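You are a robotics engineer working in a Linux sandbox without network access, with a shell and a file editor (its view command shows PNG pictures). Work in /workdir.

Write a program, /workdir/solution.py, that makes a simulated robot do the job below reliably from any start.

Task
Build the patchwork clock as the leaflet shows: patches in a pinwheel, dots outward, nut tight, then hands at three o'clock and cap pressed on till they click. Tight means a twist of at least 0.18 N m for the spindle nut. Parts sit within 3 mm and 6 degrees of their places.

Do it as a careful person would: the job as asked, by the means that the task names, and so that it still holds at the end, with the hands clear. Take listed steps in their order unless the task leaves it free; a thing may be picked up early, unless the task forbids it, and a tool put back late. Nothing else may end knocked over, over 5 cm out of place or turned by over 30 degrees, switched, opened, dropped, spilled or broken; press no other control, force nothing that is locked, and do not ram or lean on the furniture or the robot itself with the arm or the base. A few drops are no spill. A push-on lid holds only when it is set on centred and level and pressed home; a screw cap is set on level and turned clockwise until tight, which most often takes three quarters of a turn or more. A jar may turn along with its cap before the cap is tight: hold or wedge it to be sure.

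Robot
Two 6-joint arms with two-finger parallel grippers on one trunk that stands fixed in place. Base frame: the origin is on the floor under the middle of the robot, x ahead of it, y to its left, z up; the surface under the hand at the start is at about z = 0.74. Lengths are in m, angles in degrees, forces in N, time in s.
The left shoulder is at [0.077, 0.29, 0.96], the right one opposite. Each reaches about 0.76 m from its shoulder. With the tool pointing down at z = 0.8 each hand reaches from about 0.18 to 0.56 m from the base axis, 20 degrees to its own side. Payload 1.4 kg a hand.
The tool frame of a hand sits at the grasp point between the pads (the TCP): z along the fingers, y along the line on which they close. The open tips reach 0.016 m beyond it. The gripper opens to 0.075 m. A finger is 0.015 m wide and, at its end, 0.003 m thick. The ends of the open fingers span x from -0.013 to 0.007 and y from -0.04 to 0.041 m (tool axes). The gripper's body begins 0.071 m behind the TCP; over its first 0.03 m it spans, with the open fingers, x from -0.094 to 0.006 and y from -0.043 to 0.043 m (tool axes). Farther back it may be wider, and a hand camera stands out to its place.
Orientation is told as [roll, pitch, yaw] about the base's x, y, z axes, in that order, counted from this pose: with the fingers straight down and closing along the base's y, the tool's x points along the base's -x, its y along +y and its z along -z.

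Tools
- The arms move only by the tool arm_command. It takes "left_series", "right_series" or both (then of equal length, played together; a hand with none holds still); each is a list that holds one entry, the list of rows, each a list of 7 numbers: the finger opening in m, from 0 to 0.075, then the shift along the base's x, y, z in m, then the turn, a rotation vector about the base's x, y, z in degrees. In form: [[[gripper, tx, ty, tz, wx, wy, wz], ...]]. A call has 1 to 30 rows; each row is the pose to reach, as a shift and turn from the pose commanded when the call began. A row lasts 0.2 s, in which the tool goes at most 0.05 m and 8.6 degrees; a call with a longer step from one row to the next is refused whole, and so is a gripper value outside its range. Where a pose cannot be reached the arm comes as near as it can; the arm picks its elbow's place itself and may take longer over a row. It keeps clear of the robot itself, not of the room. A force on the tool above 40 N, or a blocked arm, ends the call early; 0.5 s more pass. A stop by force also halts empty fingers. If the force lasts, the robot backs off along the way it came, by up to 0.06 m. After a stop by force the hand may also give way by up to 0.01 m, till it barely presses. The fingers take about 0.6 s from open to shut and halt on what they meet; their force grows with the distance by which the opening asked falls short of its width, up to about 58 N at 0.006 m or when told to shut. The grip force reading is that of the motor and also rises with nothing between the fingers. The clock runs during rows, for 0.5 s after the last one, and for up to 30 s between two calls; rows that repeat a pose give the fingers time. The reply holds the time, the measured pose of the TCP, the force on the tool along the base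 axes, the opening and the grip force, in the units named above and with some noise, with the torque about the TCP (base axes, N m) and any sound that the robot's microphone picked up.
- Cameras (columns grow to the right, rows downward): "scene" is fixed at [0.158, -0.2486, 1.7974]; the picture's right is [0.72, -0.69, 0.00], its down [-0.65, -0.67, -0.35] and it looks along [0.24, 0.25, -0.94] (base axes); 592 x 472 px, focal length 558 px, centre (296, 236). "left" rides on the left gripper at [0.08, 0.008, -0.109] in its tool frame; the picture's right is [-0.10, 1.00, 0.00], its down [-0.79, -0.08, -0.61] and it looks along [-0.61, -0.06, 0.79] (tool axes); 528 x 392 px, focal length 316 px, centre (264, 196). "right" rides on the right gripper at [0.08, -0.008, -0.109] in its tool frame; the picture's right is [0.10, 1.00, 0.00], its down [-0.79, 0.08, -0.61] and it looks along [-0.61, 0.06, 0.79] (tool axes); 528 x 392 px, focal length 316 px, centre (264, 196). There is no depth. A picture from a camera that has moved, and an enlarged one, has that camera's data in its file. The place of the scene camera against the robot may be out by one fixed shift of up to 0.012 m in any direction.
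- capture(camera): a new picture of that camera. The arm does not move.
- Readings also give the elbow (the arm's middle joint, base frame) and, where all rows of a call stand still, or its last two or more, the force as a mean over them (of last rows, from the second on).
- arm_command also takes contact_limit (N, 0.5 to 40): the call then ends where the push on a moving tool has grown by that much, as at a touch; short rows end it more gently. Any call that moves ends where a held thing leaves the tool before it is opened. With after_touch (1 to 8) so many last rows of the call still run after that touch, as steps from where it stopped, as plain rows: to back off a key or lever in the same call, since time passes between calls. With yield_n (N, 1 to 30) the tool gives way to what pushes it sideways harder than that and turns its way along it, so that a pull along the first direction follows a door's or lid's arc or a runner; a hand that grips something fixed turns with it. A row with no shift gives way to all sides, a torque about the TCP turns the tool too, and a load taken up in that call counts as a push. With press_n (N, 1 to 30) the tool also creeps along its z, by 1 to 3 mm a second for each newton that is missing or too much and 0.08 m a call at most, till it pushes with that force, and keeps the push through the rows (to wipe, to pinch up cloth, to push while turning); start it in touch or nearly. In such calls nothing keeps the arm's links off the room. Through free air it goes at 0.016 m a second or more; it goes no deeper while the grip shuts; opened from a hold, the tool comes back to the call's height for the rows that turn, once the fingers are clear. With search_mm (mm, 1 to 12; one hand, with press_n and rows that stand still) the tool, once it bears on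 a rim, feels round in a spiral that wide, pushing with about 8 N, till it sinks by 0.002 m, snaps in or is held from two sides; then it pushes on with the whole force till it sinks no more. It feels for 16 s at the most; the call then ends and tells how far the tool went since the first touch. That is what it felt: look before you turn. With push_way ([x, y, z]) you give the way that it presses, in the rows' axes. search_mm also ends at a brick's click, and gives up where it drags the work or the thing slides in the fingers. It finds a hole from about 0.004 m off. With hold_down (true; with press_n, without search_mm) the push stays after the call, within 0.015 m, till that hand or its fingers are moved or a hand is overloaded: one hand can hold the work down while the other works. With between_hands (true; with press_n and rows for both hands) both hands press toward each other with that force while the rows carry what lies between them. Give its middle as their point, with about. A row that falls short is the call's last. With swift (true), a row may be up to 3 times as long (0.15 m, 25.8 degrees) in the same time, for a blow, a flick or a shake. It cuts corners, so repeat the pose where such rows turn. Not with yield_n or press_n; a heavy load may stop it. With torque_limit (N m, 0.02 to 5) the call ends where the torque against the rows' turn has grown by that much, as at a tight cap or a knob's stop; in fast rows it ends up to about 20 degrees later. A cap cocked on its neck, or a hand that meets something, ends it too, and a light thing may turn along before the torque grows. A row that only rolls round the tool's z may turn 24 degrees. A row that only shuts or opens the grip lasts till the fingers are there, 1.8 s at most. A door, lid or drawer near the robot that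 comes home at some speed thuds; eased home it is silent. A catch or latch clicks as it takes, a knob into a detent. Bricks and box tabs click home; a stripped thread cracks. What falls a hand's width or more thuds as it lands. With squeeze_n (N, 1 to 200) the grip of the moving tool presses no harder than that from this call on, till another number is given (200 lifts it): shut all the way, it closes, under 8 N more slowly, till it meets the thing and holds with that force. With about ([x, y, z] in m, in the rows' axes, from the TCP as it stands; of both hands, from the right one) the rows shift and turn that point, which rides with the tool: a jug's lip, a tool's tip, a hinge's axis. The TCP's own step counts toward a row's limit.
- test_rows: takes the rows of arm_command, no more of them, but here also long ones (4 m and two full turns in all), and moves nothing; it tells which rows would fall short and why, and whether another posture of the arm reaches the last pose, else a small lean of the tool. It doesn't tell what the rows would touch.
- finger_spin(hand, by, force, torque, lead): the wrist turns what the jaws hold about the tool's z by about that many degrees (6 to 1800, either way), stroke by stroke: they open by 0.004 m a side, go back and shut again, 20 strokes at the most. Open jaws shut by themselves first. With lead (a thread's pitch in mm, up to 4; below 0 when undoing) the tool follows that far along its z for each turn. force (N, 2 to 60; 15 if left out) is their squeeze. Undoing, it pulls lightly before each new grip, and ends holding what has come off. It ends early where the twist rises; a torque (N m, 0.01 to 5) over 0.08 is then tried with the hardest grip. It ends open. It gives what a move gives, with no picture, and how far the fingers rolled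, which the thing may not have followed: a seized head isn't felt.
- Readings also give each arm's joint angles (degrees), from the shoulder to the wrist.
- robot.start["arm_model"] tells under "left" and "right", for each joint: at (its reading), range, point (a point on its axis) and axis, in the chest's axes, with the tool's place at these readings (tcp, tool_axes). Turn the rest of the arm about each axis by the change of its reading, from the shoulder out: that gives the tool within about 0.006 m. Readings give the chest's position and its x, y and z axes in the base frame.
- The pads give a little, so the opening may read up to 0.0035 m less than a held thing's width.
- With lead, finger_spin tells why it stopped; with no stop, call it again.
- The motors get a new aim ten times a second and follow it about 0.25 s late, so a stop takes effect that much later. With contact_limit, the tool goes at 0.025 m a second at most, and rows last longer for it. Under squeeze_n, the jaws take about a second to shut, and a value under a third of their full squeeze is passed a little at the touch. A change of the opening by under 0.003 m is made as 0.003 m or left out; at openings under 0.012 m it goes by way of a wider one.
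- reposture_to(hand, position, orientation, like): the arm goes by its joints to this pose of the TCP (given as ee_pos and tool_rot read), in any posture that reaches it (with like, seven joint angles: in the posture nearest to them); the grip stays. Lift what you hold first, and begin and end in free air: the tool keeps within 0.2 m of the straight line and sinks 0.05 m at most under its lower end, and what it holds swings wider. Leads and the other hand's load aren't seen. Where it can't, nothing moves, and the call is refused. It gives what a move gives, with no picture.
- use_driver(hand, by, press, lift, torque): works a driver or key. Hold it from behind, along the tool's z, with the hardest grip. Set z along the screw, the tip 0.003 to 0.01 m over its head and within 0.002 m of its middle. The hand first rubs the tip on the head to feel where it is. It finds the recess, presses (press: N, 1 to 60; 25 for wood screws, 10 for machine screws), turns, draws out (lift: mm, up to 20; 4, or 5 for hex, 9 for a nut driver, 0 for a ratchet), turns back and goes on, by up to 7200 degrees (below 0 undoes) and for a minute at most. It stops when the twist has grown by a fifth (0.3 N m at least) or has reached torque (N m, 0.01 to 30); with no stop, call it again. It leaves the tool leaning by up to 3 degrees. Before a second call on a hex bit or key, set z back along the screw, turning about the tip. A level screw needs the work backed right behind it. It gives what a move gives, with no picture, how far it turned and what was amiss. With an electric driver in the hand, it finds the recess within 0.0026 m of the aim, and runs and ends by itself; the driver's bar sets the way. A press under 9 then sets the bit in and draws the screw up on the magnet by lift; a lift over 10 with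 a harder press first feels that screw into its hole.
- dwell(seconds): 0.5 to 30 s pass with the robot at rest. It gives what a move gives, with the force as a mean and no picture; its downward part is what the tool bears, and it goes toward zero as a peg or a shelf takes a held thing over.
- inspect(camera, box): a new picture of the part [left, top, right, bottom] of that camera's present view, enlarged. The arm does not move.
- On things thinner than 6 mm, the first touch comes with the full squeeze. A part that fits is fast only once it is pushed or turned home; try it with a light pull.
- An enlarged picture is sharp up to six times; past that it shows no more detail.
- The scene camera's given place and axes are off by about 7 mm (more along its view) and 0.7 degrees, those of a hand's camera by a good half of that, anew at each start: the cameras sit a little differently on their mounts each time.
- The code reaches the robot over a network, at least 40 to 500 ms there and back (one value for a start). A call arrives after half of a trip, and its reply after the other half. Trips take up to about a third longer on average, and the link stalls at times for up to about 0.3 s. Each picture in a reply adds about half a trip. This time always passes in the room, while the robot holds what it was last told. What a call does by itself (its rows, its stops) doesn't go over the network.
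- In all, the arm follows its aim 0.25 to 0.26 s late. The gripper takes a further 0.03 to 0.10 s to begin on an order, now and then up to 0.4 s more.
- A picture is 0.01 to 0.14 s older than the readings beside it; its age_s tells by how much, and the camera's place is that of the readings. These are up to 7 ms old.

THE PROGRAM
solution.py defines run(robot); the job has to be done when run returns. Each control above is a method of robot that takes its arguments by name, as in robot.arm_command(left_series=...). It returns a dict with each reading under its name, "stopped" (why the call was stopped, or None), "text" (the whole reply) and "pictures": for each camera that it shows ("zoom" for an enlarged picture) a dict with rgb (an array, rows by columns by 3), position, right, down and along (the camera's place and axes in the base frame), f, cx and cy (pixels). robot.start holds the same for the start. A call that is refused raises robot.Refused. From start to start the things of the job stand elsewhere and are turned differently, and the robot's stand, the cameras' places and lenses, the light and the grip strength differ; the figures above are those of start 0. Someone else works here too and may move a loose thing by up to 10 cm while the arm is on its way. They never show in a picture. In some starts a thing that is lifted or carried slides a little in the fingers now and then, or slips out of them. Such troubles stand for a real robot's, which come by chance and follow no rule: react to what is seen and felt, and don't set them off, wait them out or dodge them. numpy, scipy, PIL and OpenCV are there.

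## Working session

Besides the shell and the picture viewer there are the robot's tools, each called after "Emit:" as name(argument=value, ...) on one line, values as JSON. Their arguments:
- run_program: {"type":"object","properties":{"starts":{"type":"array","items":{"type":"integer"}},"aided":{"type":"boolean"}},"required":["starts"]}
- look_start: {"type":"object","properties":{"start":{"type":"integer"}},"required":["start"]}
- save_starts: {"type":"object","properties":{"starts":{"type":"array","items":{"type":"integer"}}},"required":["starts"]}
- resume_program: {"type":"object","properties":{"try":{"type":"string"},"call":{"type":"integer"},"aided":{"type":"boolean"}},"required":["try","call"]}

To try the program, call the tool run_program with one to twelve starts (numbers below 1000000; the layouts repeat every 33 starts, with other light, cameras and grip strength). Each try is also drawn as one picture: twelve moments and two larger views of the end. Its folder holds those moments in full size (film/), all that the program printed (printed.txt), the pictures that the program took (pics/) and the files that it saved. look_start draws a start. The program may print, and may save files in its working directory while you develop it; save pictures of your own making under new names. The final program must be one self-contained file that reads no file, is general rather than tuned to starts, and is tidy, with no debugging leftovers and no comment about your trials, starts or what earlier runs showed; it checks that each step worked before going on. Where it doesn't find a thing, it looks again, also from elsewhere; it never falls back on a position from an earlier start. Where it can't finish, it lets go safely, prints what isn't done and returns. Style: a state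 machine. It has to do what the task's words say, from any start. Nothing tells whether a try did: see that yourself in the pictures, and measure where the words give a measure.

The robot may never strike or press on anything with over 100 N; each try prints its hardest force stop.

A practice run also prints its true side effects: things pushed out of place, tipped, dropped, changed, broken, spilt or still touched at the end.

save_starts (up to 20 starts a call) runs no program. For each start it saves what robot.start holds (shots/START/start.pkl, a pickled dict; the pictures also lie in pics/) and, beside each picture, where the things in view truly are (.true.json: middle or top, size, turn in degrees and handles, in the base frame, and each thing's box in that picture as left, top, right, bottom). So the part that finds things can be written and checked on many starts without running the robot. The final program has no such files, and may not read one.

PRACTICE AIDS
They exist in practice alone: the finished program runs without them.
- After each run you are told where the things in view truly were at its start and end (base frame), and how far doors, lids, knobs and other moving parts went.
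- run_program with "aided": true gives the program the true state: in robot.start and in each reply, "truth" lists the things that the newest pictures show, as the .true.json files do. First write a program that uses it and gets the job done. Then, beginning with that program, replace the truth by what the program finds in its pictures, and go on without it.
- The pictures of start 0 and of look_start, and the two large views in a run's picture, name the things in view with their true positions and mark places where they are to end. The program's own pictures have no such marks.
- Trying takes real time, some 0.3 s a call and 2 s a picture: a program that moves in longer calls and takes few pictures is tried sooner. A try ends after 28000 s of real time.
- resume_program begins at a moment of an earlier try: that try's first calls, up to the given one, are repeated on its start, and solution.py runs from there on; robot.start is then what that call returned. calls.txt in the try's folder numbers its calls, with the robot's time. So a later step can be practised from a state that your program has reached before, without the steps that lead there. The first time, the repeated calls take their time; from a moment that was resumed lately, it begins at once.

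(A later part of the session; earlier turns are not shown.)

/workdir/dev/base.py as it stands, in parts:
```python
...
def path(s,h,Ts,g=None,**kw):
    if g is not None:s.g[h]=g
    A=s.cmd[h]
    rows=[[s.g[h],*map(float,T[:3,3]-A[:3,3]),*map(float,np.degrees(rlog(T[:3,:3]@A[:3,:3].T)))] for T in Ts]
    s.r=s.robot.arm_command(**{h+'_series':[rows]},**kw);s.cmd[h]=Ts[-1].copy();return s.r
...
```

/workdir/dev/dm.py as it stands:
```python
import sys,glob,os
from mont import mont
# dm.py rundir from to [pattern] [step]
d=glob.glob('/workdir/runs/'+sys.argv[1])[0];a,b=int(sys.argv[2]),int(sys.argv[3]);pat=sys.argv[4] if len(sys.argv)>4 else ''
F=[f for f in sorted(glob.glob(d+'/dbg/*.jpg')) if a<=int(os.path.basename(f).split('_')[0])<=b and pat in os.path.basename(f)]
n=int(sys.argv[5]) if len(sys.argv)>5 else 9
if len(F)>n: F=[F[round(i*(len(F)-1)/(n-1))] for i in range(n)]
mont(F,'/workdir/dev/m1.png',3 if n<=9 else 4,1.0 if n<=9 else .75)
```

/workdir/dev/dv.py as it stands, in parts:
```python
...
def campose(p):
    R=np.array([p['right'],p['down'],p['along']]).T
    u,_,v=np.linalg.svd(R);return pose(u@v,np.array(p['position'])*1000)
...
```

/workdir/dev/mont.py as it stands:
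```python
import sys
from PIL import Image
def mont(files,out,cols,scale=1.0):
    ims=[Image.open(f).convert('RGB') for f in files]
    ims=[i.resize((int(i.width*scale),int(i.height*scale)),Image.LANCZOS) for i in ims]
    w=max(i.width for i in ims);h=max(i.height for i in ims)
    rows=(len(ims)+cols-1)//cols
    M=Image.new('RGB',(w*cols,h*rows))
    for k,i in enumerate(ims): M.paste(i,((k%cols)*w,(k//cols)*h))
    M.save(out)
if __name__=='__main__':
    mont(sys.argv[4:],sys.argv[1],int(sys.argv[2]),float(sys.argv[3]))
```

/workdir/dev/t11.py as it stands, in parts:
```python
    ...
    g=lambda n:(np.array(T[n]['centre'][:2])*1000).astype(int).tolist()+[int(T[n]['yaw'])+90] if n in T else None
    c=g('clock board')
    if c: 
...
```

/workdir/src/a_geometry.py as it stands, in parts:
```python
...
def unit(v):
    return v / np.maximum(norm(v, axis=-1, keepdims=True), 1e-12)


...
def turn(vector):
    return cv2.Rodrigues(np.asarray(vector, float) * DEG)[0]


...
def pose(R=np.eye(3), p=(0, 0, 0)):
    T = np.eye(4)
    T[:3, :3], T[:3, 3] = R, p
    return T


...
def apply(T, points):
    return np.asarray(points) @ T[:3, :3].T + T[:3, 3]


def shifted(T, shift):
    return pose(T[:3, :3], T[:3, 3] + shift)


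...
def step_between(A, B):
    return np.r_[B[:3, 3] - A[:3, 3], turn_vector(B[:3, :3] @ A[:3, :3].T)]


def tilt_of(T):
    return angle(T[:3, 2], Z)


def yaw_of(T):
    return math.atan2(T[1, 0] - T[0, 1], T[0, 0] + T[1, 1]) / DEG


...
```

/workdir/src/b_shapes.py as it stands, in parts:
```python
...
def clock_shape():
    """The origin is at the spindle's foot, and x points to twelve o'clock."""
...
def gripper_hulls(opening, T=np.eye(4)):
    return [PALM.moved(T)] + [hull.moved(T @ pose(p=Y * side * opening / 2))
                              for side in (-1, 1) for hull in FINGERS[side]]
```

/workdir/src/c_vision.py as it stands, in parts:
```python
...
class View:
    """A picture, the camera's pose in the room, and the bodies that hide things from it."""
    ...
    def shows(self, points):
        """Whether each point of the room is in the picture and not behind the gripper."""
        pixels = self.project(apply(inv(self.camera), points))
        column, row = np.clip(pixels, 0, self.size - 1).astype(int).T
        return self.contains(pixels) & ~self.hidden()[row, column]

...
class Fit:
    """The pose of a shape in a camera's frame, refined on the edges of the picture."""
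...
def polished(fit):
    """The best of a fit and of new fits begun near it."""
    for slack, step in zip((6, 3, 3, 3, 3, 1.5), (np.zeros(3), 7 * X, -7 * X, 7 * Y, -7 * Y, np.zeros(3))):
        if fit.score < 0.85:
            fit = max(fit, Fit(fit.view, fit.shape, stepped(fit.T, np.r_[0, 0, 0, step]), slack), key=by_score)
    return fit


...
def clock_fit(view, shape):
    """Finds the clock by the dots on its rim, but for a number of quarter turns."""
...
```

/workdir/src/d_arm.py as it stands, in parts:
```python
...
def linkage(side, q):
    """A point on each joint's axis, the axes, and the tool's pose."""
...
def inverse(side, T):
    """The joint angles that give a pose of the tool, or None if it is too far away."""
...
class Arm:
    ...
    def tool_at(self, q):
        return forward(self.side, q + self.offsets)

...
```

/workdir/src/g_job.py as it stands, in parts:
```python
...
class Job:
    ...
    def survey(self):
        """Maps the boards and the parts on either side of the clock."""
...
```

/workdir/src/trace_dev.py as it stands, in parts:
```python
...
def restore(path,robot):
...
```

```bash
cd /workdir; cat > dev/tr <<'E'
#!/bin/bash
# tr RUN from to [regex] [width]
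awk -v a=$2 -v b=$3 '{n=substr($1,2)+0} n>=a && n<=b' /workdir/runs/$1/trace.txt | grep -E "${4:-.}" | sed -E 's/  +/ /g; s/\[ /[/g; s/ \]/]/g; s/ cpu .*//' | cut -c1-${5:-150}
E
chmod +x dev/tr; dev/tr 016_start0 251 274; echo; dev/tr 016_start0 0 95 "offsets|mount" 250; dev/tr 016_start24 0 95 "offsets|mount" 250; dev/tr 016_start24 488 500; python3 dev/dm.py 016_start0 251 274 "" 9
```

```text
[251] set down [-1.5 -1.48 -2.9 1.77 -0.01 -0.46]
[253] STATE choose t 315.50
[253] PART strip 1 2
[253] STATE plan t 315.50
[253] plan left 0.02 open 38.60 [-0.26 0. 17.89] q [-63.61 47.69 86.95 42.23 5.77 63.63] pitch 6.00
[253] STATE approach t 315.50
[256] lost strip 1 0.00
[256] STATE choose t 326.20
[256] PART strip 1 3
[256] STATE find t 326.20
[259] lost nut 0.34
[260] identify strip 1 False 0.90 1.00 -2.93 [239.41 -84.17 743.43] 1.37
[260] identify strip 1 True 0.90 1.00 -2.87 [239.39 -84.18 743.47] 1.27
[261] identify nut False 0.32 1.00 7.38 [464.6 -121.77 748.66] 5.83
[261] STATE plan t 335.60
[261] plan left 0.02 open 38.60 [-0.26 0. 17.89] q [-63.8 48.33 85.74 42.82 5.78 63.72] pitch 6.00
[261] STATE approach t 335.60
[264] lost strip 1 0.00
[264] STATE choose t 346.30
[264] PART strip 1 4
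[264] STATE find t 346.30
[268] identify strip 1 False 0.90 1.00 -2.91 [239.15 -83.16 743.35] 1.00
[268] identify strip 1 True 0.90 1.00 -2.82 [239.14 -83.17 743.37] 0.74
[269] identify nut False 0.33 1.00 8.37 [463.91 -120.18 749.72] 6.19
[269] STATE plan t 355.90
[269] plan left 0.02 open 38.60 [-0.26 0. 17.89] q [-63.76 48.14 86.09 42.66 5.78 63.84] pitch 6.00
[269] STATE approach t 355.90
[272] lost strip 1 0.00
[272] STATE choose t 366.40
[272] PART strip 1 5
[272] STATE find t 366.40

[18] mount 6 [1.73 0.3 -2.02] [0.09 0.21 0.41]
[33] mount 6 [-2.87 4.04 6.9] [0.03 0.04 0.12]
[33] offsets [443.66 108.06 -0.11 0.17 1.95 -0.31 0.79 -0.31 -0.53 -2.18 0.1 -0.21 0.03 1.49 -0.07 0.11 -4.3 0.89 -0.77 0.13 -0.15 0.15] [2.37 0.77 2.31 0.62 0.93 0.61]
[48] mount 6 [0.02 -0.04 -0.1] [0.05 0.12 0.3]
[63] mount 6 [0. -0.06 0.07] [0.02 0.03 0.14]
[63] offsets [443.65 109.45 -0.12 0.24 2.06 -0.42 0.94 -0.29 -0.51 -2.3 0.02 -0.03 -0.03 1.44 0.43 -0.45 -4.26 0.97 -0.88 0.1 0.06 -0.13] [1.56 0.94 1.1 0.56 0.53 0.42]
[78] mount 6 [-0.07 -0.01 -0.02] [0.1 0.22 0.46]
[93] mount 6 [0.03 0.04 0.01] [0.05 0.13 0.34]
[93] offsets [442.98 107.8 -0.09 -0.15 1.81 -0.41 0.9 -0.25 -0.51 -2.41 0.06 -0.01 0.06 1.36 0.05 0.2 -4.46 0.89 -1.27 -0.02 0.02 -0.05] [1.61 0.85 1.33 0.45 0.59 0.39]
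[18] mount 6 [-0.8 1.27 0.5] [0.04 0.06 0.11]
[33] mount 6 [0.77 -1.49 -10.04] [0.03 0.06 0.12]
[33] offsets [523.63 37.6 0. -0.57 -0.75 0.07 0.41 0.91 0.12 2.07 -0.06 -0.17 -0.01 -1.5 1.06 -0.53 4.96 0.66 0.09 -0.1 -0.5 -0.01] [3.85 1.36 0.79 0.47 0.57 0.41]
[48] mount 6 [-0.01 -0.01 -0.11] [0.07 0.14 0.3]
[63] mount 6 [0. -0.05 -0.3] [0.02 0.04 0.06]
[63] offsets [526.92 43.37 -0. 0.07 0.03 0.13 0.26 1.02 0.05 1.81 -0.06 0.01 -0.08 -0.89 2.3 -2.72 5.93 0.85 0.45 0.14 0.05 0.18] [3.68 1.63 0.74 0.63 0.42 0.52]
[78] mount 6 [-0. -0.01 -0.01] [0.04 0.07 0.14]
[93] mount 6 [-0.01 -0.01 0.09] [0.02 0.04 0.07]
[93] offsets [526.77 43.58 0. -0.01 0.01 0.03 0.47 0.9 0.02 1.66 0. 0. -0.06 -0.96 2.39 -2.86 5.98 0.88 0.6 0.1 0.02 0.27] [3.75 1.43 0.66 0.65 0.47 0.38]
[488] RESULT strip 2 0.85 [0.67 0.13 -0.15 -0.89 -0.68 0.13]
[488] STATE choose t 508.40
[488] PART strip 3 1
[488] STATE plan t 508.40
[488] plan right 5.79 open 38.60 [-14.22 -0. 18.1] q [18.09 49.89 85.43 4.47 -11.08 -14.94] pitch 36.00
[488] STATE approach t 508.40
[491] lost strip 3 0.05
[492] identify strip 3 False 0.41 1.00 -25.54 [584.98 -166.35 728.22] 39.96
[492] identify strip 3 True 0.51 1.00 2.40 [589.27 -153.66 748.6] 1.13
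[492] STATE choose t 518.70
[492] PART strip 3 2
[492] STATE find t 518.70
[495] identify strip 3 False 0.94 1.00 6.65 [599.16 -161.19 752.71] 0.37
[495] identify strip 3 True 0.94 1.00 6.64 [599.17 -161.19 752.7] 0.40
[495] STATE plan t 522.70
[495] plan right 5.79 open 38.60 [-14.22 0. 18.1] q [17.78 49.28 86.61 3.9 -11.13 -15.01] pitch 36.00
[495] STATE approach t 522.70
[497] lost strip 3 0.05
[498] identify strip 3 False 0.46 1.00 -26.74 [595.58 -163.56 721.68] 36.75
[498] identify strip 3 True 0.49 1.00 1.21 [590.83 -153.46 747.55] 1.37
[498] STATE choose t 526.40
[498] PART strip 3 3
[498] STATE find t 526.40
```

View /workdir/dev/m1.png

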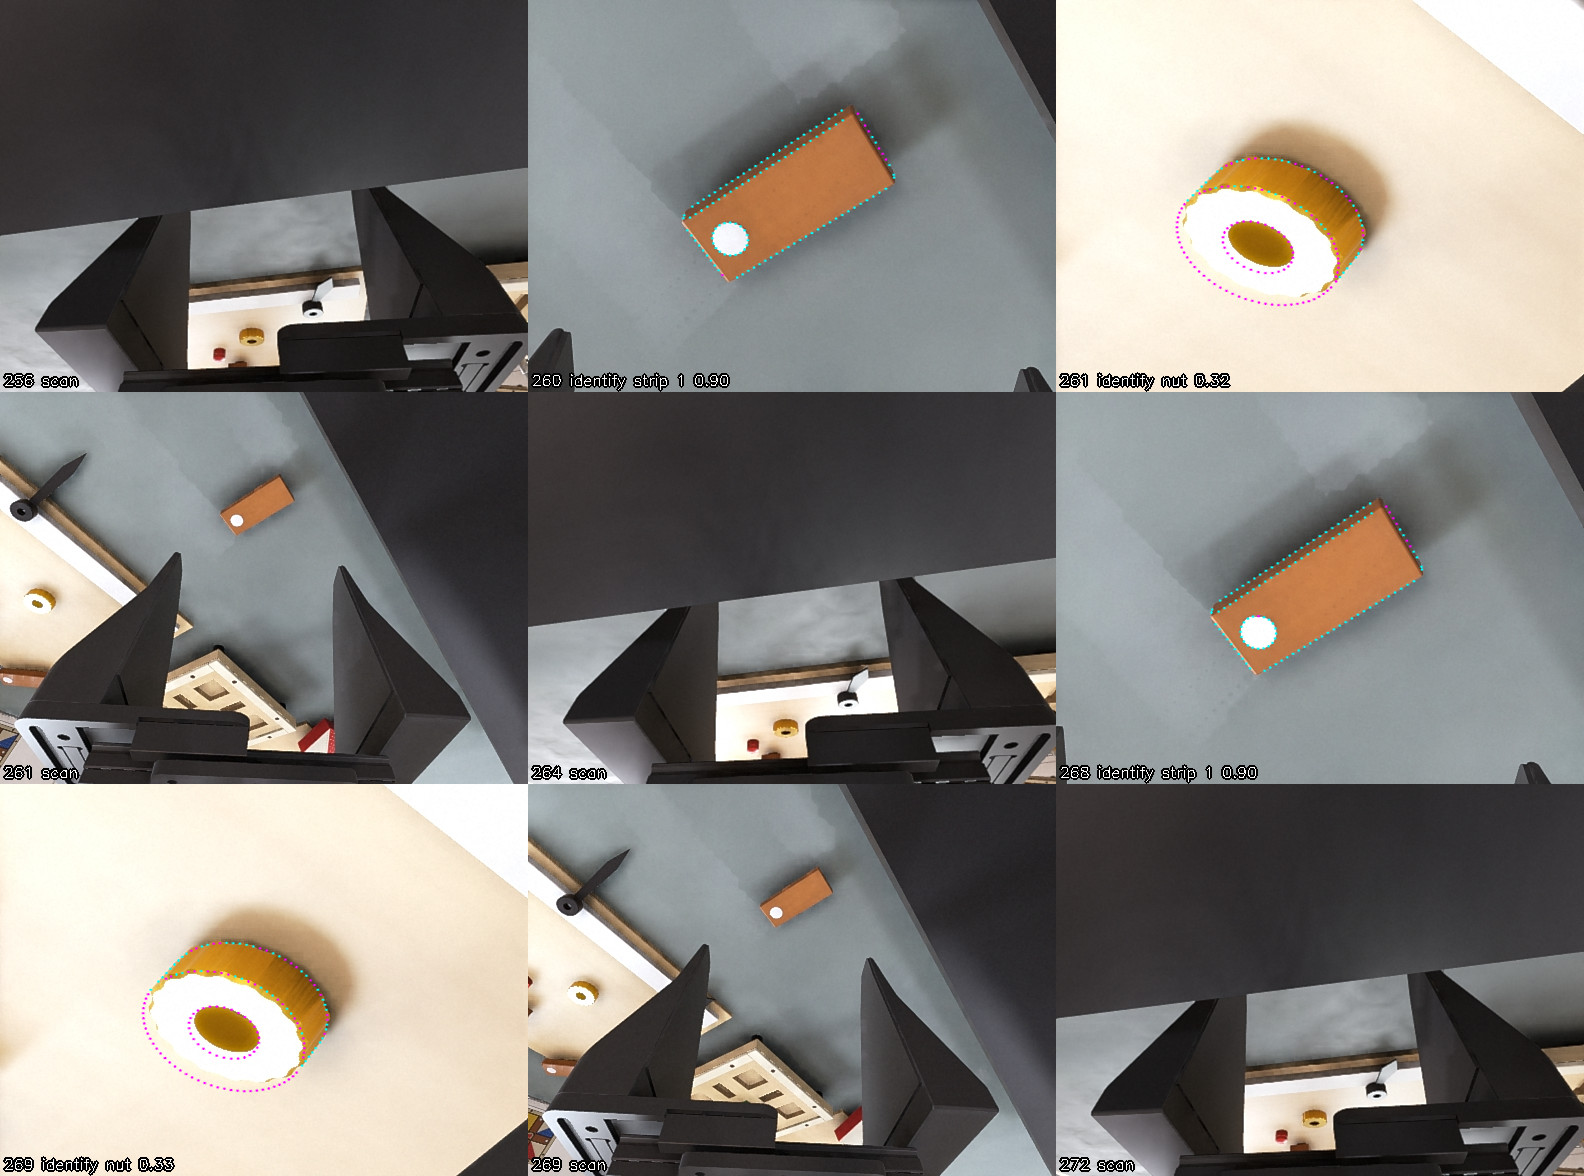

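```bash
cd /workdir; python3 dev/dm.py 016_start24 490 499 "" 6; cat dev/mont.py; cat dev/dv.py; cat dev/plot.py; ls runs/016_start24/pics | head -5; ls runs/016_start24/pics | wc -l; du -sh runs; df -h . | tail -1
```

```text
import sys
from PIL import Image
def mont(files,out,cols,scale=1.0):
    ims=[Image.open(f).convert('RGB') for f in files]
    ims=[i.resize((int(i.width*scale),int(i.height*scale)),Image.LANCZOS) for i in ims]
    w=max(i.width for i in ims);h=max(i.height for i in ims)
    rows=(len(ims)+cols-1)//cols
    M=Image.new('RGB',(w*cols,h*rows))
    for k,i in enumerate(ims): M.paste(i,((k%cols)*w,(k//cols)*h))
    M.save(out)
if __name__=='__main__':
    mont(sys.argv[4:],sys.argv[1],int(sys.argv[2]),float(sys.argv[3]))
import os
os.environ['OPENBLAS_NUM_THREADS']='1';os.environ['OMP_NUM_THREADS']='1'
import sys,pickle,glob,time
sys.path.insert(0,'/workdir/src')
from c_vision import *
from plot import *
np.set_printoptions(precision=2,suppress=True,linewidth=200)
def campose(p):
    R=np.array([p['right'],p['down'],p['along']]).T
    u,_,v=np.linalg.svd(R);return pose(u@v,np.array(p['position'])*1000)
def toolp(r,h):
    a,b,c=r[h+'_tool_rot'];return pose(rz(c)@ry(b)@rx(a)@DOWN,np.array(r[h+'_ee_pos'])*1000)
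def mkview(p):
    C=campose(p);h=p['cam']
    return View(p,C,gripper_hulls(p['r'][h+'_grip_width']*1000,inv(C)@toolp(p['r'],h)))
def overlay(fit,size=300,text='',gain=1,e=None):
    v=fit.view;e=e or fit.edges
    if len(e.pixels)==0: return cv2.resize(v.rgb,(size,size))
    lo,hi=e.pixels.min(0),e.pixels.max(0);c=(lo+hi)/2;s=size/((hi-lo).max()*1.2+8);o=c-size/2/s
    im=cv2.warpAffine(v.rgb,np.c_[np.eye(2),-o]*s,(size,size),flags=cv2.INTER_CUBIC)
    if gain!=1: im=(255*(im/255.)**gain).astype(np.uint8)
    for u,q,d in zip((e.pixels-o)*s,e.quality,e.offset):
        cv2.circle(im,tuple(int(x) for x in np.rint(u*8)),6,(0,255,255) if q>.15 and abs(d)<1.5*fit.noise else (255,0,255),-1,cv2.LINE_AA,3)
    cv2.putText(im,f'{fit.score:.2f} '+text,(3,14),0,.45,(0,0,0),3);cv2.putText(im,f'{fit.score:.2f} '+text,(3,14),0,.45,(255,255,255));return im
import numpy as np, cv2
COL=[(200,0,0),(0,130,0),(0,0,220),(0,140,200),(180,0,180),(0,0,0)]
def panel(series,title='',w=420,h=320,line=False):
    im=np.full((h,w,3),255,np.uint8)
    X=np.concatenate([np.asarray(s[0],float) for s in series]);Y=np.concatenate([np.asarray(s[1],float) for s in series])
    x0,x1,y0,y1=X.min(),X.max()+1e-9,Y.min(),Y.max()+1e-9
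    f=lambda x,y:(int(40+(x-x0)/(x1-x0)*(w-50)),int(h-20-(y-y0)/(y1-y0)*(h-40)))
    for lo,hi,ax in((x0,x1,0),(y0,y1,1)):
        st=10**np.floor(np.log10((hi-lo)/2));st*=1 if (hi-lo)/st<8 else (2 if (hi-lo)/st<14 else 5)
        for t in np.arange(np.ceil(lo/st)*st,hi,st):
            a,b=(f(t,y0),f(t,y1)) if ax==0 else (f(x0,t),f(x1,t))
            cv2.line(im,a,b,(220,220,220));cv2.putText(im,f'{t:.3g}' if abs(t)>1e-9 else '0',(a[0]-10,h-5) if ax==0 else (0,a[1]+4),0,.4,(0,0,0))
    for s,c in zip(series,COL*5):
        P=[f(x,y) for x,y in zip(*s)]
        for p in P: cv2.circle(im,p,2,c,-1)
        if line: cv2.polylines(im,[np.array(P)],False,c)
    cv2.putText(im,title,(45,14),0,.5,(0,0,0));return im
def grid(ims,cols,out):
    h=max(i.shape[0] for i in ims);w=max(i.shape[1] for i in ims);rows=(len(ims)+cols-1)//cols
    M=np.zeros((h*rows,w*cols,3),np.uint8)
    for k,i in enumerate(ims): M[k//cols*h:k//cols*h+i.shape[0],k%cols*w:k%cols*w+i.shape[1]]=i
    cv2.imwrite(out,M[...,::-1])
000_left.json
000_left.png
000_right.json
000_right.png
000_scene.json
650
2.2G	runs
/dev/vda        252G  3.9G   78G   5% /
```

View /workdir/dev/m1.png

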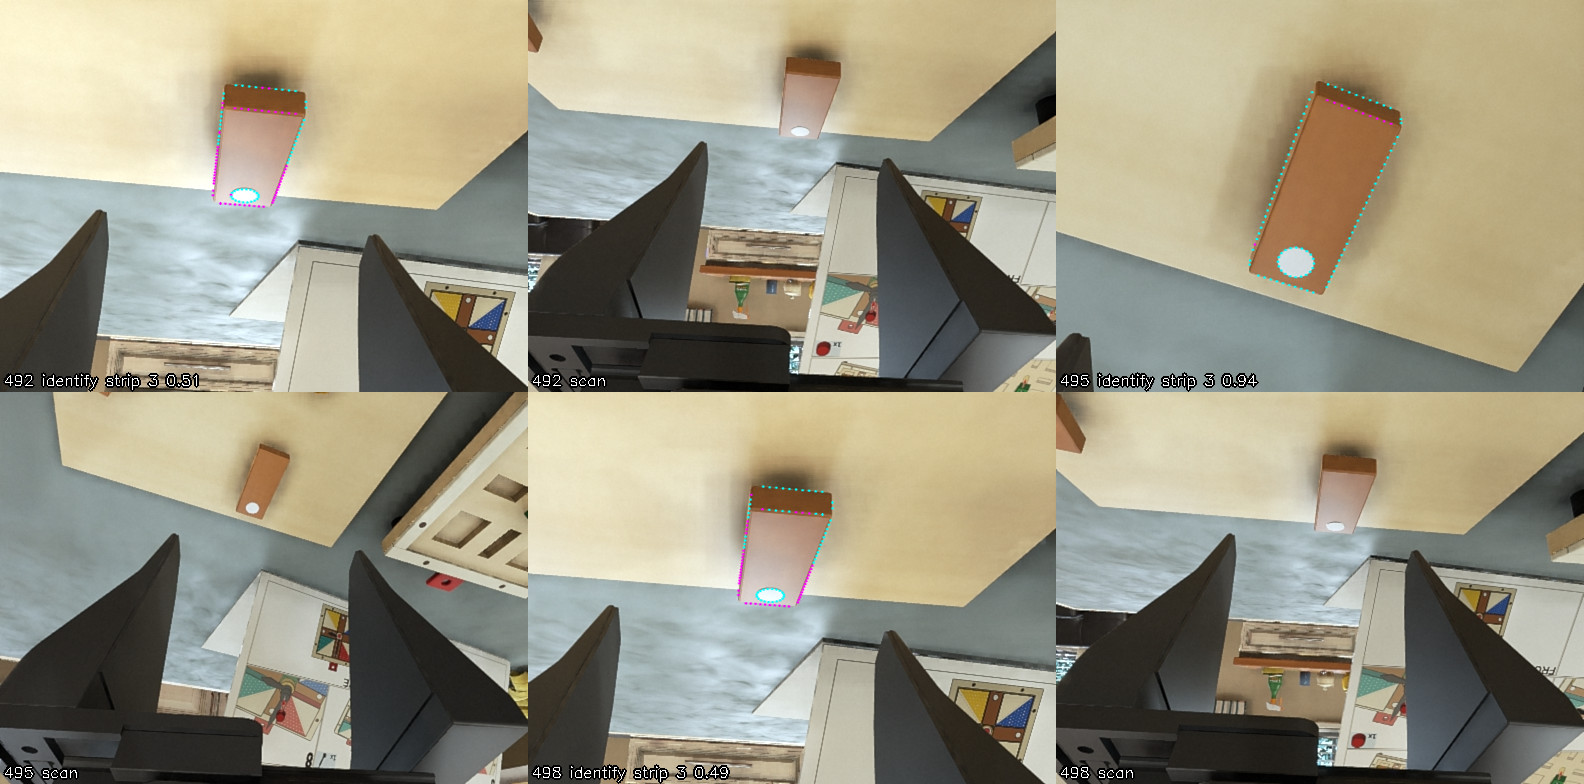

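```bash
cd /workdir; cat runs/016_start24/pics/010_*.json | head -c 700; ls runs/016_start24/pics | sed -n 7,12p; cat > dev/k1.py <<'E'
from dv import *
from g_job import *
import json
from PIL import Image
out={}
for s in (0,1,2,7,24):
    d=f'/workdir/runs/016_start{s}'
    job,_=restore(sorted(glob.glob(d+'/ck/*.pkl'))[0],None);arms={a.name:a for a in job.arms};sh=clock_shape();S=[]
    jobe,_=restore(sorted(glob.glob(d+'/ck/*survey.pkl'))[0],None)
    for f in sorted(glob.glob(d+'/pics/*.json')):
        n=os.path.basename(f)[:-5].split('_')[1]
        if n not in arms: continue
        p=json.load(open(f));p=p.get('camera',p) if isinstance(p.get('camera'),dict) else p
        a=arms[n];C=campose(p);q=inverse(a.side,C@inv(a.mount))
        if any(m==n and np.abs(q-r).max()<3 for m,r,*_ in S): continue
        p['rgb']=np.array(Image.open(f[:-5]+'.png').convert('RGB'))
        ae=[x for x in jobe.arms if x.name==n][0]
        v=View(p,ae.tool_at(q)@ae.mount,gripper_hulls(75,inv(ae.mount)))
        fit=clock_fit(v,sh)
        if fit and fit.score>.7:
            k=round((yaw_of(jobe.bench.clock)-yaw_of(fit.in_room))/90)
            S.append((n,q,fit.T@pose(rz(90*k)),fit.score,f))
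    out[s]=(S,{a.name:a.mount for a in job.arms},{a.name:(a.mount,a.offsets) for a in jobe.arms});print(s,len(S))
pickle.dump(out,open('k1.pkl','wb'))
E
cd dev; python3 k1.py
```

```text
{"position": [0.3722, 0.1401, 1.0412], "right": [0.5711, 0.8206, 0.0231], "down": [0.5239, -0.3859, 0.7593], "along": [0.632, -0.4215, -0.6503], "f": 316.5, "cx": 264.0, "cy": 196.0, "age_s": 0.04}008_left.json
008_left.png
010_left.json
010_left.png
013_left.json
013_left.png
0 31
1 23
2 37
7 28
24 41
```

```bash
cd /workdir/dev; cat > k2.py <<'E'
from dv import *
from g_job import *
D=pickle.load(open('k1.pkl','rb'))
def grav(side,q):
    P,A,T=linkage(side,q)
    ms=[(1.0,(P[1]+P[2])/2,1),(0.9,(P[2]+P[3])/2,2),(0.4,P[3],2),(0.4,P[4],3),(0.9,apply(T,(-40,0,-90)),5)]
    t=np.zeros(6)
    for m,c,k in ms:
        for j in range(k+1): t[j]+=A[j]@np.cross((c-P[j])/1000,-9.81*m*Z)
    return t
def fit(s,use,verbose=False):
    S,m0,cal=D[s];S=[e for e in S if e[2][2,3]>0];tips=pose(p=15*Z)
    sig=np.r_[[2.5]*6,[.4]*3,[4*('base' in use)+1e-4]*3,[1*('btilt' in use)+1e-4]*2,np.array([.3,.3,2,2])*('grav' in use)+1e-4,.03*('f' in use)+1e-6,[3*('len' in use)+1e-4]*3,[3*('tcp' in use)+1e-4]*3,[.02*('gain' in use)+1e-6]*6,[2*('ttilt' in use)+1e-4]*2]
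    n=len(sig)
    def res(x):
        clock=pose(rz(x[3]),x[:3]+CLOCK_FLOOR*Z);R=[]
        for name,q,T,*_ in S:
            side=1 if name=='left' else -1;o=x[4:].reshape(2,n)[int(side<0)]*sig
            qq=q+o[:6]+o[25:31]*(q-(0,45,90,45,0,0));qq[1:5]+=o[14:18]*grav(side,q)[1:5]
            P,A,F=linkage(side,qq);F=shifted(F,o[19]*unit(P[2]-P[1])+o[20]*unit(P[3]-P[2])+o[21]*unit(P[4]-P[3]))@pose(p=o[22:25])
            W=pose(p=(-44,0,-166));F=F@W@pose(turn([*o[31:33],0]))@inv(W)
            B=pose(p=P[0]);F=B@pose(turn([*o[12:14],0]),o[9:12])@inv(B)@F
            T2=T.copy();T2[2,3]*=1+o[18]
            R.append(step_between(clock,F@tips@pose(turn(o[6:9]))@inv(tips)@cal[name][0]@T2)*(1,1,1,4,4,4))
        return np.r_[np.ravel(R)*2,x[2]/.3,x[4:]]
    r=least_squares(res,np.r_[480,50,0,0,np.zeros(2*n)]);E=r.fun[:6*len(S)].reshape(-1,6)/2
    print(s,use,r.x[:4],E.std(0))
    if verbose:
        for o in r.x[4:].reshape(2,n)*sig: print('    ',o[sig>1e-3])
for s in (24,0):
    for u in ('','base','btilt','grav','f','len','tcp','gain','ttilt'): fit(s,u.split())
E
python3 k2.py
```

```text
24 [] [525.75  42.51   0.12   0.13] [3.08 2.19 0.76 1.09 0.82 0.56]
24 ['base'] [525.49  41.92   0.01   0.11] [3.08 2.19 0.72 1.05 0.81 0.56]
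24 ['btilt'] [527.2   44.82   0.03   0.35] [2.83 1.99 0.6  1.29 0.94 0.59]
24 ['grav'] [525.47  43.66   0.6    0.25] [2.87 2.03 0.92 1.12 0.73 0.5 ]
24 ['f'] [527.5   45.35  -0.04   0.41] [2.74 2.38 0.76 0.74 0.69 0.54]
24 ['len'] [519.28  32.68   0.19  -0.85] [2.05 2.06 0.8  0.7  0.7  0.57]
24 ['tcp'] [526.99  44.91   0.01   0.36] [2.83 2.29 0.75 0.78 0.68 0.54]
24 ['gain'] [527.22  47.53   0.3    0.5 ] [2.29 1.85 0.96 0.78 0.67 0.95]
24 ['ttilt'] [527.29  44.92   0.14   0.4 ] [2.89 2.31 0.77 0.82 0.68 0.55]
0 [] [444.78 109.75  -1.25   0.29] [2.1  1.16 1.86 1.26 0.89 0.58]
0 ['base'] [446.35 110.93  -0.1    0.33] [2.02 1.26 1.6  1.1  0.91 0.58]
0 ['btilt'] [444.32 108.69  -1.     0.17] [1.8  0.87 1.8  0.64 0.78 0.55]
0 ['grav'] [441.68 107.56  -0.34   0.09] [1.82 1.03 1.13 0.97 0.59 0.66]
0 ['f'] [443.74 109.1   -1.1    0.23] [1.99 1.3  1.75 1.27 0.87 0.59]
0 ['len'] [444.52 111.88   0.38   0.44] [1.79 1.21 1.15 1.07 0.89 0.59]
0 ['tcp'] [444.39 109.02  -0.34   0.23] [1.83 1.32 1.78 1.16 0.88 0.6 ]
0 ['gain'] [443.04 105.1    0.07  -0.12] [1.85 1.02 1.1  1.01 0.55 0.72]
0 ['ttilt'] [444.45 109.56  -1.24   0.27] [2.09 1.19 1.84 1.26 0.87 0.58]
```

```bash
cd /workdir/dev; python3 - <<'E'
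s=open('k2.py').read()
s=s.replace("[2*('ttilt' in use)+1e-4]*2]","[2*('ttilt' in use)+1e-4]*2,[1*('s1' in use)+1e-5]*12,[.5*('s2' in use)+1e-5]*12]")
s=s.replace("            P,A,F=linkage(side,qq)","            qq+=o[33:39]*np.sin(q*DEG)+o[39:45]*np.cos(q*DEG)+o[45:51]*np.sin(2*q*DEG)+o[51:57]*np.cos(2*q*DEG)\n            P,A,F=linkage(side,qq)")
s=s.replace("    n=len(sig)\n","    act=sig>1e-3;n=act.sum();G=[grav(1 if e[0]=='left' else -1,e[1]) for e in S]\n    def full(y):\n        o=np.zeros(len(sig));o[act]=y;return o*sig\n")
s=s.replace("for name,q,T,*_ in S:","for (name,q,T,*_),g in zip(S,G):").replace("grav(side,q)[1:5]","g[1:5]").replace("o=x[4:].reshape(2,n)[int(side<0)]*sig","o=full(x[4:].reshape(2,n)[int(side<0)])")
s=s.replace("for o in r.x[4:].reshape(2,n)*sig: print('    ',o[sig>1e-3])","for o in r.x[4:].reshape(2,n): print('    ',full(o)[act])")
s=s[:s.index("for s in (24,0)")]+'''
if __name__=='__main__':
  for s in (24,0,2,7):
    for u in ('','grav btilt f','grav btilt len','grav btilt gain','grav btilt s1','grav btilt s1 s2','grav btilt s1 s2 f len tcp base'): fit(s,u.split(),u=='grav btilt f')
'''
open('k2.py','w').write(s)
E
time python3 k2.py
```

```text
24 [] [525.75  42.51   0.12   0.13] [3.08 2.19 0.76 1.09 0.82 0.56]
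24 ['grav', 'btilt', 'f'] [528.01  46.88   0.53   0.59] [2.45 1.95 0.73 0.87 0.72 0.55]
     [ 0.38  0.13  0.18  0.88 -0.28  2.09  0.07  0.04  0.05 -0.05 -1.15  0.06  0.08  0.4   1.26  0.01]
     [-0.77  2.96 -0.71  6.13  0.57  0.08 -0.19  0.17 -0.99  1.12 -1.42  0.14 -0.67  1.86  0.16  0.02]
24 ['grav', 'btilt', 'len'] [519.63  33.38  -0.08  -0.66] [1.85 2.   0.53 0.55 0.53 0.55]
24 ['grav', 'btilt', 'gain'] [527.44  46.67   0.05   0.58] [2.11 1.8  0.82 0.66 0.61 0.94]
24 ['grav', 'btilt', 's1'] [527.19  46.19  -0.01   0.55] [1.89 1.82 0.71 0.55 0.53 0.79]
24 ['grav', 'btilt', 's1', 's2'] [526.99  45.8   -0.05   0.53] [1.74 1.9  0.63 0.5  0.49 0.66]
24 ['grav', 'btilt', 's1', 's2', 'f', 'len', 'tcp', 'base'] [521.52  39.74  -0.02  -0.03] [1.51 1.98 0.41 0.34 0.37 0.46]
0 [] [444.78 109.75  -1.25   0.29] [2.1  1.16 1.86 1.26 0.89 0.58]
0 ['grav', 'btilt', 'f'] [443.4  105.59  -0.27  -0.16] [1.74 0.9  1.05 0.35 0.5  0.6 ]
     [ 1.71  0.82  0.21 -0.35 -1.18 -2.24 -0.05  0.13  0.02  0.17 -1.32  0.01  0.07  0.45  0.95  0.  ]
     [ 1.24 -2.91  3.22 -5.14  1.1  -0.76 -0.13 -0.03  0.41  0.22 -0.63  0.24 -0.33  0.85  1.14  0.  ]
0 ['grav', 'btilt', 'len'] [443.98 108.39   0.06   0.1 ] [1.52 1.   1.02 0.33 0.53 0.58]
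0 ['grav', 'btilt', 'gain'] [443.38 104.56  -0.09  -0.17] [1.59 0.93 0.98 0.34 0.44 0.62]
0 ['grav', 'btilt', 's1'] [443.5  104.86  -0.06  -0.15] [1.42 0.96 0.93 0.38 0.54 0.63]
0 ['grav', 'btilt', 's1', 's2'] [443.5  104.91  -0.05  -0.12] [1.39 0.95 0.9  0.39 0.56 0.64]
0 ['grav', 'btilt', 's1', 's2', 'f', 'len', 'tcp', 'base'] [444.51 106.49   0.03  -0.02] [1.28 1.   0.77 0.39 0.44 0.54]
2 [] [444.05  66.36  -0.53   2.38] [1.4  1.31 1.02 1.05 0.64 0.62]
2 ['grav', 'btilt', 'f'] [444.07  63.81   0.11   2.05] [0.9  0.82 0.46 0.32 0.45 0.54]
     [ 2.09  0.3  -0.53  1.79 -0.44 -2.22  0.05  0.11 -0.11  0.18 -1.16  0.05  0.23  0.34  0.93  0.01]
     [ 1.52  1.    0.41 -1.9   0.96 -0.47 -0.13 -0.09 -0.02 -0.26 -1.26  0.03 -0.21  0.66  1.26  0.  ]
2 ['grav', 'btilt', 'len'] [442.55  65.62   0.03   2.27] [0.88 0.94 0.48 0.38 0.44 0.54]
2 ['grav', 'btilt', 'gain'] [443.71  62.31  -0.     1.98] [0.83 0.89 0.45 0.36 0.37 0.52]
2 ['grav', 'btilt', 's1'] [443.87  61.95   0.02   1.92] [0.75 0.85 0.41 0.37 0.36 0.48]
2 ['grav', 'btilt', 's1', 's2'] [443.88  61.83   0.01   1.89] [0.75 0.83 0.38 0.36 0.36 0.46]
2 ['grav', 'btilt', 's1', 's2', 'f', 'len', 'tcp', 'base'] [443.25  60.98   0.03   1.77] [0.71 0.74 0.34 0.29 0.29 0.47]
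7 [] [480.05  51.89  -0.43   8.39] [0.99 1.14 0.86 1.22 0.65 0.46]
7 ['grav', 'btilt', 'f'] [480.5   50.86   0.07   8.19] [0.53 0.64 0.32 0.34 0.24 0.4 ]
     [ 1.04  0.04  0.53 -0.64 -2.35  1.16  0.06 -0.01 -0.06  0.15 -1.06  0.05 -0.01  0.44  0.99  0.01]
     [ 0.84  0.35 -0.97 -0.91 -2.27 -2.83 -0.2   0.   -0.34  0.03 -1.18  0.05  0.2   0.33  1.08  0.01]
7 ['grav', 'btilt', 'len'] [478.97  50.91  -0.03   8.21] [0.59 0.81 0.34 0.42 0.3  0.41]
7 ['grav', 'btilt', 'gain'] [479.63  50.56   0.06   8.16] [0.56 0.73 0.34 0.42 0.27 0.37]
7 ['grav', 'btilt', 's1'] [479.68  50.36   0.06   8.14] [0.54 0.73 0.32 0.42 0.27 0.36]
7 ['grav', 'btilt', 's1', 's2'] [479.71  50.28   0.06   8.14] [0.54 0.72 0.31 0.41 0.26 0.35]
7 ['grav', 'btilt', 's1', 's2', 'f', 'len', 'tcp', 'base'] [480.42  49.46   0.02   8.07] [0.46 0.61 0.27 0.31 0.18 0.35]
real	1m30.015s
user	1m29.665s
sys	0m0.152s
```

```bash
cd /workdir; grep -hE "identify (strip|.* patch)" runs/016*/trace.txt runs/014*/trace.txt runs/013*/trace.txt | grep False | python3 -c "
import sys,re,numpy as np
R=[]
for l in sys.stdin:
    v=[float(x) for x in re.findall(r'-?\d+\.?\d*',l.split('False')[1])]
    if v[0]>.8 and v[6]<3: R.append(v)
R=np.array(R);print(len(R))
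for a in range(200,700,50):
    m=(R[:,3]>=a)&(R[:,3]<a+50)
    if m.any(): print(a,m.sum(),np.round(np.percentile(R[m,2],[20,50,80]),1),'tilt',R[m,6].mean().round(2))
"; grep -h "chest" runs/016_start7/*.txt | head -3; head -c 600 runs/016_start7/calls.txt; python3 -c "
import pickle
s=pickle.load(open('/workdir/shots/7/start.pkl','rb'));print(s.keys());print(s['arm_model']['left'])"
```

```text
97
200 9 [-3.1 -3.  -2.9] tilt 1.14
300 2 [1.  1.1 1.3] tilt 0.72
350 10 [-0.3  0.6  1.9] tilt 0.52
400 2 [-0.5  1.2  2.9] tilt 0.92
450 12 [1.  2.  4.1] tilt 1.01
500 12 [-1.7  2.1  5. ] tilt 0.91
550 43 [1.4 3.6 5.8] tilt 0.93
600 7 [-2.1  0.1  1.2] tilt 0.76
1 1.0 s reposture_to
2 5.3 s arm_command
3 6.3 s reposture_to
4 8.4 s arm_command
5 12.5 s arm_command
6 12.7 s capture
7 14.8 s arm_command
8 15.1 s capture
9 19.0 s arm_command
10 19.3 s capture
11 22.5 s arm_command
12 22.9 s capture
13 27.5 s arm_command
14 27.8 s capture
15 32.1 s arm_command
16 32.4 s capture
17 35.6 s arm_command
18 35.9 s capture
19 41.4 s arm_command
20 46.2 s arm_command
21 46.6 s capture
22 48.5 s arm_command
23 48.8 s capture
24 53.0 s arm_command
25 53.3 s capture
26 56.8 s arm_command
27 57.1 s capture
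28 61.8 s arm_command
29 62.0 s capture
30 66.4 s arm_commanddict_keys(['stopped', 'text', 'time_s', 'left_ee_pos', 'left_tool_rot', 'left_ft_force', 'left_ft_torque', 'left_grip_width', 'left_finger_force', 'left_joint angles', 'left_elbow', 'right_ee_pos', 'right_tool_rot', 'right_ft_force', 'right_ft_torque', 'right_grip_width', 'right_finger_force', 'right_joint angles', 'right_elbow', 'chest position', 'chest axes', 'pictures', 'arm_model'])
{'at': [43.77, 15.86, 0.0, 81.08, 81.78, 88.83, 42.99], 'range': [[-148.0, 173.0], [-88.0, 118.0], [0.0, 0.0], [2.0, 175.0], [-88.0, 88.0], [2.0, 178.0], [-118.0, 118.0]], 'point': [[0.06, 0.3, -0.0409], [0.0744, 0.2861, 0.0], [0.0744, 0.2861, 0.0], [0.1265, 0.2362, 0.254], [0.3074, 0.063, 0.2839], [0.3371, 0.0345, 0.2108], [0.3087, 0.0608, 0.1747]], 'axis': [[0.0, 0.0, -1.0], [0.6918, 0.7221, 0.0], [0.0, 0.0, 0.0], [0.6918, 0.7221, 0.0], [0.6918, 0.7221, 0.0], [0.7219, -0.6916, 0.0224], [-0.0021, 0.0303, 0.9995]], 'slides': [False, False, False, False, False, False, False], 'tcp': [0.2649, 0.0574, 0.0436], 'tool_axes': [[-0.9999, 0.0138, -0.0025], [0.0139, 0.9994, -0.0302], [0.0021, -0.0303, -0.9995]]}grep: runs/013*/trace.txt: No such file or directory
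```

```bash
cd /workdir/dev; cat > k3.py <<'E'
from dv import *
from g_job import *
import json
from PIL import Image
out={}
for s in (0,1,2,7,24):
    d=f'/workdir/runs/016_start{s}';cks=sorted(glob.glob(d+'/ck/*.pkl'))
    truth={}
    for f in glob.glob(f'/workdir/shots/{s}/pics/*.true.json'):
        j=json.load(open(f));j=j['things'] if isinstance(j,dict) else j
        for t in j: truth[tuple(t.get('middle',t.get('top')))]=t
    job,_=restore(cks[0],None);arms={a.name:a for a in job.arms};S=[];last=None
    for f in sorted(glob.glob(d+'/pics/*.json')):
        c,n=os.path.basename(f)[:-5].split('_')[:2];p=json.load(open(f))
        if n in arms: last=(n,p['position']);continue
        if not last or norm(np.subtract(last[1],p['position']))>.0005: continue
        n=last[0];a=arms[n];q=inverse(a.side,campose(p)@inv(a.mount))
        nx=[k for k in cks if int(os.path.basename(k)[:4])>=int(c)]
        if not nx: continue
        j,_=restore(nx[0],None);ae=[x for x in j.arms if x.name==n][0]
        p['rgb']=np.array(Image.open(f[:-5]+'.png').convert('RGB'));v=View(p,ae.tool_at(q)@ae.mount,gripper_hulls(75,inv(ae.mount)))
        for part in j.bench.parts:
            if part.kind in('strip','patch') and part.T is not None and v.shows(apply(part.T,part.shape.corners)).all():
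                fit=polished(Fit(v,part.shape,inv(v.camera)@part.T,6));m=apply(fit.in_room,part.shape.middle)
                t=min(truth,key=lambda t:norm(np.array(t)*1000-m))
                if fit.score>.82 and tilt_of(fit.in_room)<4 and norm(np.array(t)*1000-m)<28: S.append((n,q,apply(fit.T,part.shape.middle),np.array(t)*1000,m))
    t=[v for v in truth.values() if v['name'] in('clock board','clock_board')][0]
    out[s]=S,t;print(s,len(S),np.mean([e[4]-e[3] for e in S],0),np.std([e[4]-e[3] for e in S],0))
print(t)
pickle.dump(out,open('k3.pkl','wb'))
E
python3 k3.py
```

```text
Traceback (most recent call last):
  File "/workdir/dev/k3.py", line 11, in <module>
    for t in j: truth[tuple(t.get('middle',t.get('top')))]=t
                      ~~~~~^^^^^^^^^^^^^^^^^^^^^^^^^^^^^^
TypeError: 'NoneType' object is not iterable
```

```bash
cd /workdir/dev; head -c 700 ../shots/0/pics/*scene.true.json
```

```text
{"time_s": 0.0, "things": [{"name": "clock board", "centre": [0.452, 0.096, 0.782], "size": [0.164, 0.188, 0.085], "yaw": -92.0, "tilt": 0, "foot_top_z": [0.74, 0.825], "box": [218, 163, 332, 271]}, {"name": "clock patch", "centre": [0.357, 0.254, 0.756], "size": [0.056, 0.056, 0.024], "yaw": 99.0, "tilt": 18, "foot_top_z": [0.735, 0.778], "box": [173, 190, 210, 212]}, {"name": "clock patch", "centre": [0.391, 0.432, 0.755], "size": [0.056, 0.056, 0.024], "yaw": 138.0, "tilt": 11, "foot_top_z": [0.736, 0.775], "box": [134, 133, 163, 143]}, {"name": "clock patch", "centre": [0.544, 0.248, 0.758], "size": [0.056, 0.056, 0.024], "yaw": 166.0, "tilt": 0, "foot_top_z": [0.746, 0.77], "box": [247,
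```

```bash
cd /workdir/dev; sed -i "s/t.get('middle',t.get('top'))/t['centre']/" k3.py; python3 k3.py; python3 - <<'E'
s=open('k2.py').read()
s=s.replace("def fit(s,use,verbose=False):","K=pickle.load(open('k3.pkl','rb'))\ndef fit(s,use,verbose=False,ncal=12):")
s=s.replace("S=[e for e in S if e[2][2,3]>0]","S=S[:ncal]")
s=s.replace('''    def res(x):
        clock=pose(rz(x[3]),x[:3]+CLOCK_FLOOR*Z);R=[]
        for (name,q,T,*_),g in zip(S,G):
''','''    def world(x,name,q,T,g):
''')
s=s.replace("            R.append(step_between(clock,F@tips@pose(turn(o[6:9]))@inv(tips)@cal[name][0]@T2)*(1,1,1,4,4,4))\n",'''            return F@tips@pose(turn(o[6:9]))@inv(tips)@cal[name][0]@T2
    def res(x):
        clock=pose(rz(x[3]),x[:3]+CLOCK_FLOOR*Z);R=[step_between(clock,world(x,*e[:3],g))*(1,1,1,4,4,4) for e,g in zip(S,G)]
''')
s=s.replace("    print(s,use,r.x[:4],E.std(0))",'''    L,t=K[s];ct=np.array(t['centre'])*1000-rz(t['yaw']+90)@(12,0,12)
    W=np.array([world(r.x,n_,q,pose(p=p),grav(1 if n_=='left' else -1,q))[:3,3]-tt for n_,q,p,tt,_ in L]);le=np.array([e[0]=='left' for e in L])
    print(s,' '.join(use).ljust(22),'clk',r.x[:2]-ct[:2],'res',E.std(0),'L',W[le].mean(0).round(1),W[le].std(0).round(1),'R',W[~le].mean(0).round(1),W[~le].std(0).round(1))''')
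s=s[:s.index("if __name__")]+'''
if __name__=='__main__':
  for s in (24,0,1,2,7):
    for u in ('','grav','grav btilt','grav btilt f','grav btilt f s1 len'): fit(s,u.split(),False,14)
'''
open('k2.py','w').write(s)
E
python3 k2.py
```

```text
0 3 [10.49 13.47 -0.85] [2.64 0.59 4.72]
1 4 [ 0.89  5.95 -2.19] [1.02 0.7  1.27]
2 3 [ 4.51 14.26 -4.57] [2.62 0.92 0.99]
7 2 [ 4.12 -2.32 -5.61] [1.74 1.22 1.92]
24 5 [-8.08 -5.19 -0.19] [5.53 3.09 1.38]
{'name': 'clock board', 'centre': [0.544, 0.046, 0.782], 'size': [0.164, 0.188, 0.085], 'yaw': -89.0, 'tilt': 0, 'foot_top_z': [0.74, 0.825], 'box': [134, 174, 276, 282]}
24                        clk [-5.24 -3.31] res [2.56 1.92 0.55 0.94 0.97 0.46] L [nan nan nan] [nan nan nan] R [-3.3 -6.2  3. ] [3.2 4.4 2.8]
24 grav                   clk [-3.6  -0.07] res [2.3  1.86 0.64 0.97 0.94 0.49] L [nan nan nan] [nan nan nan] R [-1.7 -4.   2.6] [3.7 4.6 3.1]
24 grav btilt             clk [-4.73 -2.68] res [2.   1.88 0.47 0.65 0.59 0.62] L [nan nan nan] [nan nan nan] R [  0.5 -11.5   6.2] [3.  5.6 2.6]
24 grav btilt f           clk [-2.11  1.74] res [1.68 1.89 0.5  0.28 0.45 0.44] L [nan nan nan] [nan nan nan] R [ 3.6 -3.3  1.3] [2.3 6.6 1.5]
24 grav btilt f s1 len    clk [-0.7   0.88] res [1.57 1.88 0.4  0.37 0.33 0.33] L [nan nan nan] [nan nan nan] R [ 4.  -5.8 -1. ] [2.5 6.6 1.2]
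0                        clk [ 4.28 11.95] res [2.41 0.87 1.89 0.63 0.91 0.54] L [15.5 14.2  4.6] [0. 0. 0.] R [ 9.3 15.5 -4.3] [1.8 0.5 1.5]
0 grav                   clk [3.61 6.3 ] res [2.14 0.94 0.75 0.49 0.61 0.59] L [8.6 8.6 1.6] [0. 0. 0.] R [10.3 11.6  3.2] [0.1 0.2 1.2]
0 grav btilt             clk [2.46 6.25] res [1.9  0.83 0.93 0.45 0.51 0.57] L [ 7.8 10.3 -1.7] [0. 0. 0.] R [ 9.1 12.6  4.4] [0.3 0.4 1. ]
0 grav btilt f           clk [2.48 5.75] res [1.89 0.87 0.92 0.42 0.47 0.55] L [ 7.5  9.5 -1.8] [0. 0. 0.] R [ 9.  11.4  5.3] [0.3 0.5 1.1]
0 grav btilt f s1 len    clk [ 4.2  10.09] res [1.03 0.8  0.54 0.44 0.55 0.65] L [11.2 12.4 -0.3] [0. 0. 0.] R [14.1 12.1  3.6] [0.2 0.7 0.7]
1                        clk [1.06 9.09] res [0.82 1.14 0.69 0.84 0.45 0.47] L [nan nan nan] [nan nan nan] R [ 2.5  8.2 -1.3] [1.  0.8 1.2]
1 grav                   clk [0.15 7.83] res [0.77 0.99 0.5  0.63 0.34 0.49] L [nan nan nan] [nan nan nan] R [3.1 7.6 1.8] [1.2 0.8 1.3]
1 grav btilt             clk [-0.69  8.98] res [0.6  0.63 0.31 0.34 0.3  0.43] L [nan nan nan] [nan nan nan] R [1.9 9.3 1.2] [1.  0.7 0.9]
1 grav btilt f           clk [-0.31  8.54] res [0.61 0.56 0.29 0.33 0.28 0.43] L [nan nan nan] [nan nan nan] R [2.  8.8 1.2] [0.9 0.7 0.9]
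1 grav btilt f s1 len    clk [0.55 6.81] res [0.49 0.58 0.19 0.26 0.22 0.39] L [nan nan nan] [nan nan nan] R [3.4 7.3 0.7] [1.  0.9 0.9]
2                        clk [ 0.1  14.76] res [1.48 1.13 0.52 0.73 0.6  0.66] L [nan nan nan] [nan nan nan] R [ 5.8 16.  -4.8] [2.6 0.9 1.2]
2 grav                   clk [ 0.19 12.46] res [1.23 1.12 0.51 0.65 0.62 0.64] L [nan nan nan] [nan nan nan] R [ 6.7 14.3 -2.3] [1.8 0.8 2. ]
2 grav btilt             clk [-1.13 12.36] res [0.9  0.88 0.43 0.35 0.55 0.52] L [nan nan nan] [nan nan nan] R [ 5.4 16.8 -0.3] [2.2 1.6 1.4]
2 grav btilt f           clk [-0.66 12.  ] res [0.87 0.74 0.42 0.31 0.5  0.51] L [nan nan nan] [nan nan nan] R [ 5.8 16.3 -0.3] [2.1 1.6 1.4]
2 grav btilt f s1 len    clk [ 1.27 11.02] res [0.52 0.6  0.22 0.27 0.24 0.33] L [nan nan nan] [nan nan nan] R [ 6.8  7.7 -2.2] [3.1 0.8 1.4]
7                        clk [2.15 0.5 ] res [0.95 0.99 0.79 0.75 0.4  0.49] L [nan nan nan] [nan nan nan] R [ 3.4 -0.5 -6. ] [1.6 1.2 2. ]
7 grav                   clk [2.5 1.3] res [0.85 1.03 0.79 0.73 0.32 0.48] L [nan nan nan] [nan nan nan] R [ 6.7  1.1 -2.5] [1.2 0.9 2.9]
7 grav btilt             clk [1.35 0.65] res [0.72 0.87 0.22 0.33 0.32 0.44] L [nan nan nan] [nan nan nan] R [ 5.6 -0.2 -0.4] [1.9 1.2 1.9]
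7 grav btilt f           clk [2.5  0.08] res [0.56 0.73 0.21 0.2  0.21 0.45] L [nan nan nan] [nan nan nan] R [ 6.4  0.5 -2.3] [1.9 1.2 1.6]
7 grav btilt f s1 len    clk [ 3.92 -0.3 ] res [0.49 0.64 0.17 0.17 0.15 0.36] L [nan nan nan] [nan nan nan] R [ 5.8 -3.  -3.6] [2.4 1.1 1.5]/workdir/dev/k2.py:33: RuntimeWarning: Mean of empty slice.
  print(s,' '.join(use).ljust(22),'clk',r.x[:2]-ct[:2],'res',E.std(0),'L',W[le].mean(0).round(1),W[le].std(0).round(1),'R',W[~le].mean(0).round(1),W[~le].std(0).round(1))
numpy/_core/_methods.py:136: RuntimeWarning: invalid value encountered in divide
  ret = um.true_divide(
numpy/_core/_methods.py:222: RuntimeWarning: Degrees of freedom <= 0 for slice
  ret = _var(a, axis=axis, dtype=dtype, out=out, ddof=ddof,
numpy/_core/_methods.py:180: RuntimeWarning: invalid value encountered in divide
  arrmean = um.true_divide(arrmean, div, out=arrmean,
numpy/_core/_methods.py:211: RuntimeWarning: invalid value encountered in divide
  ret = um.true_divide(
```

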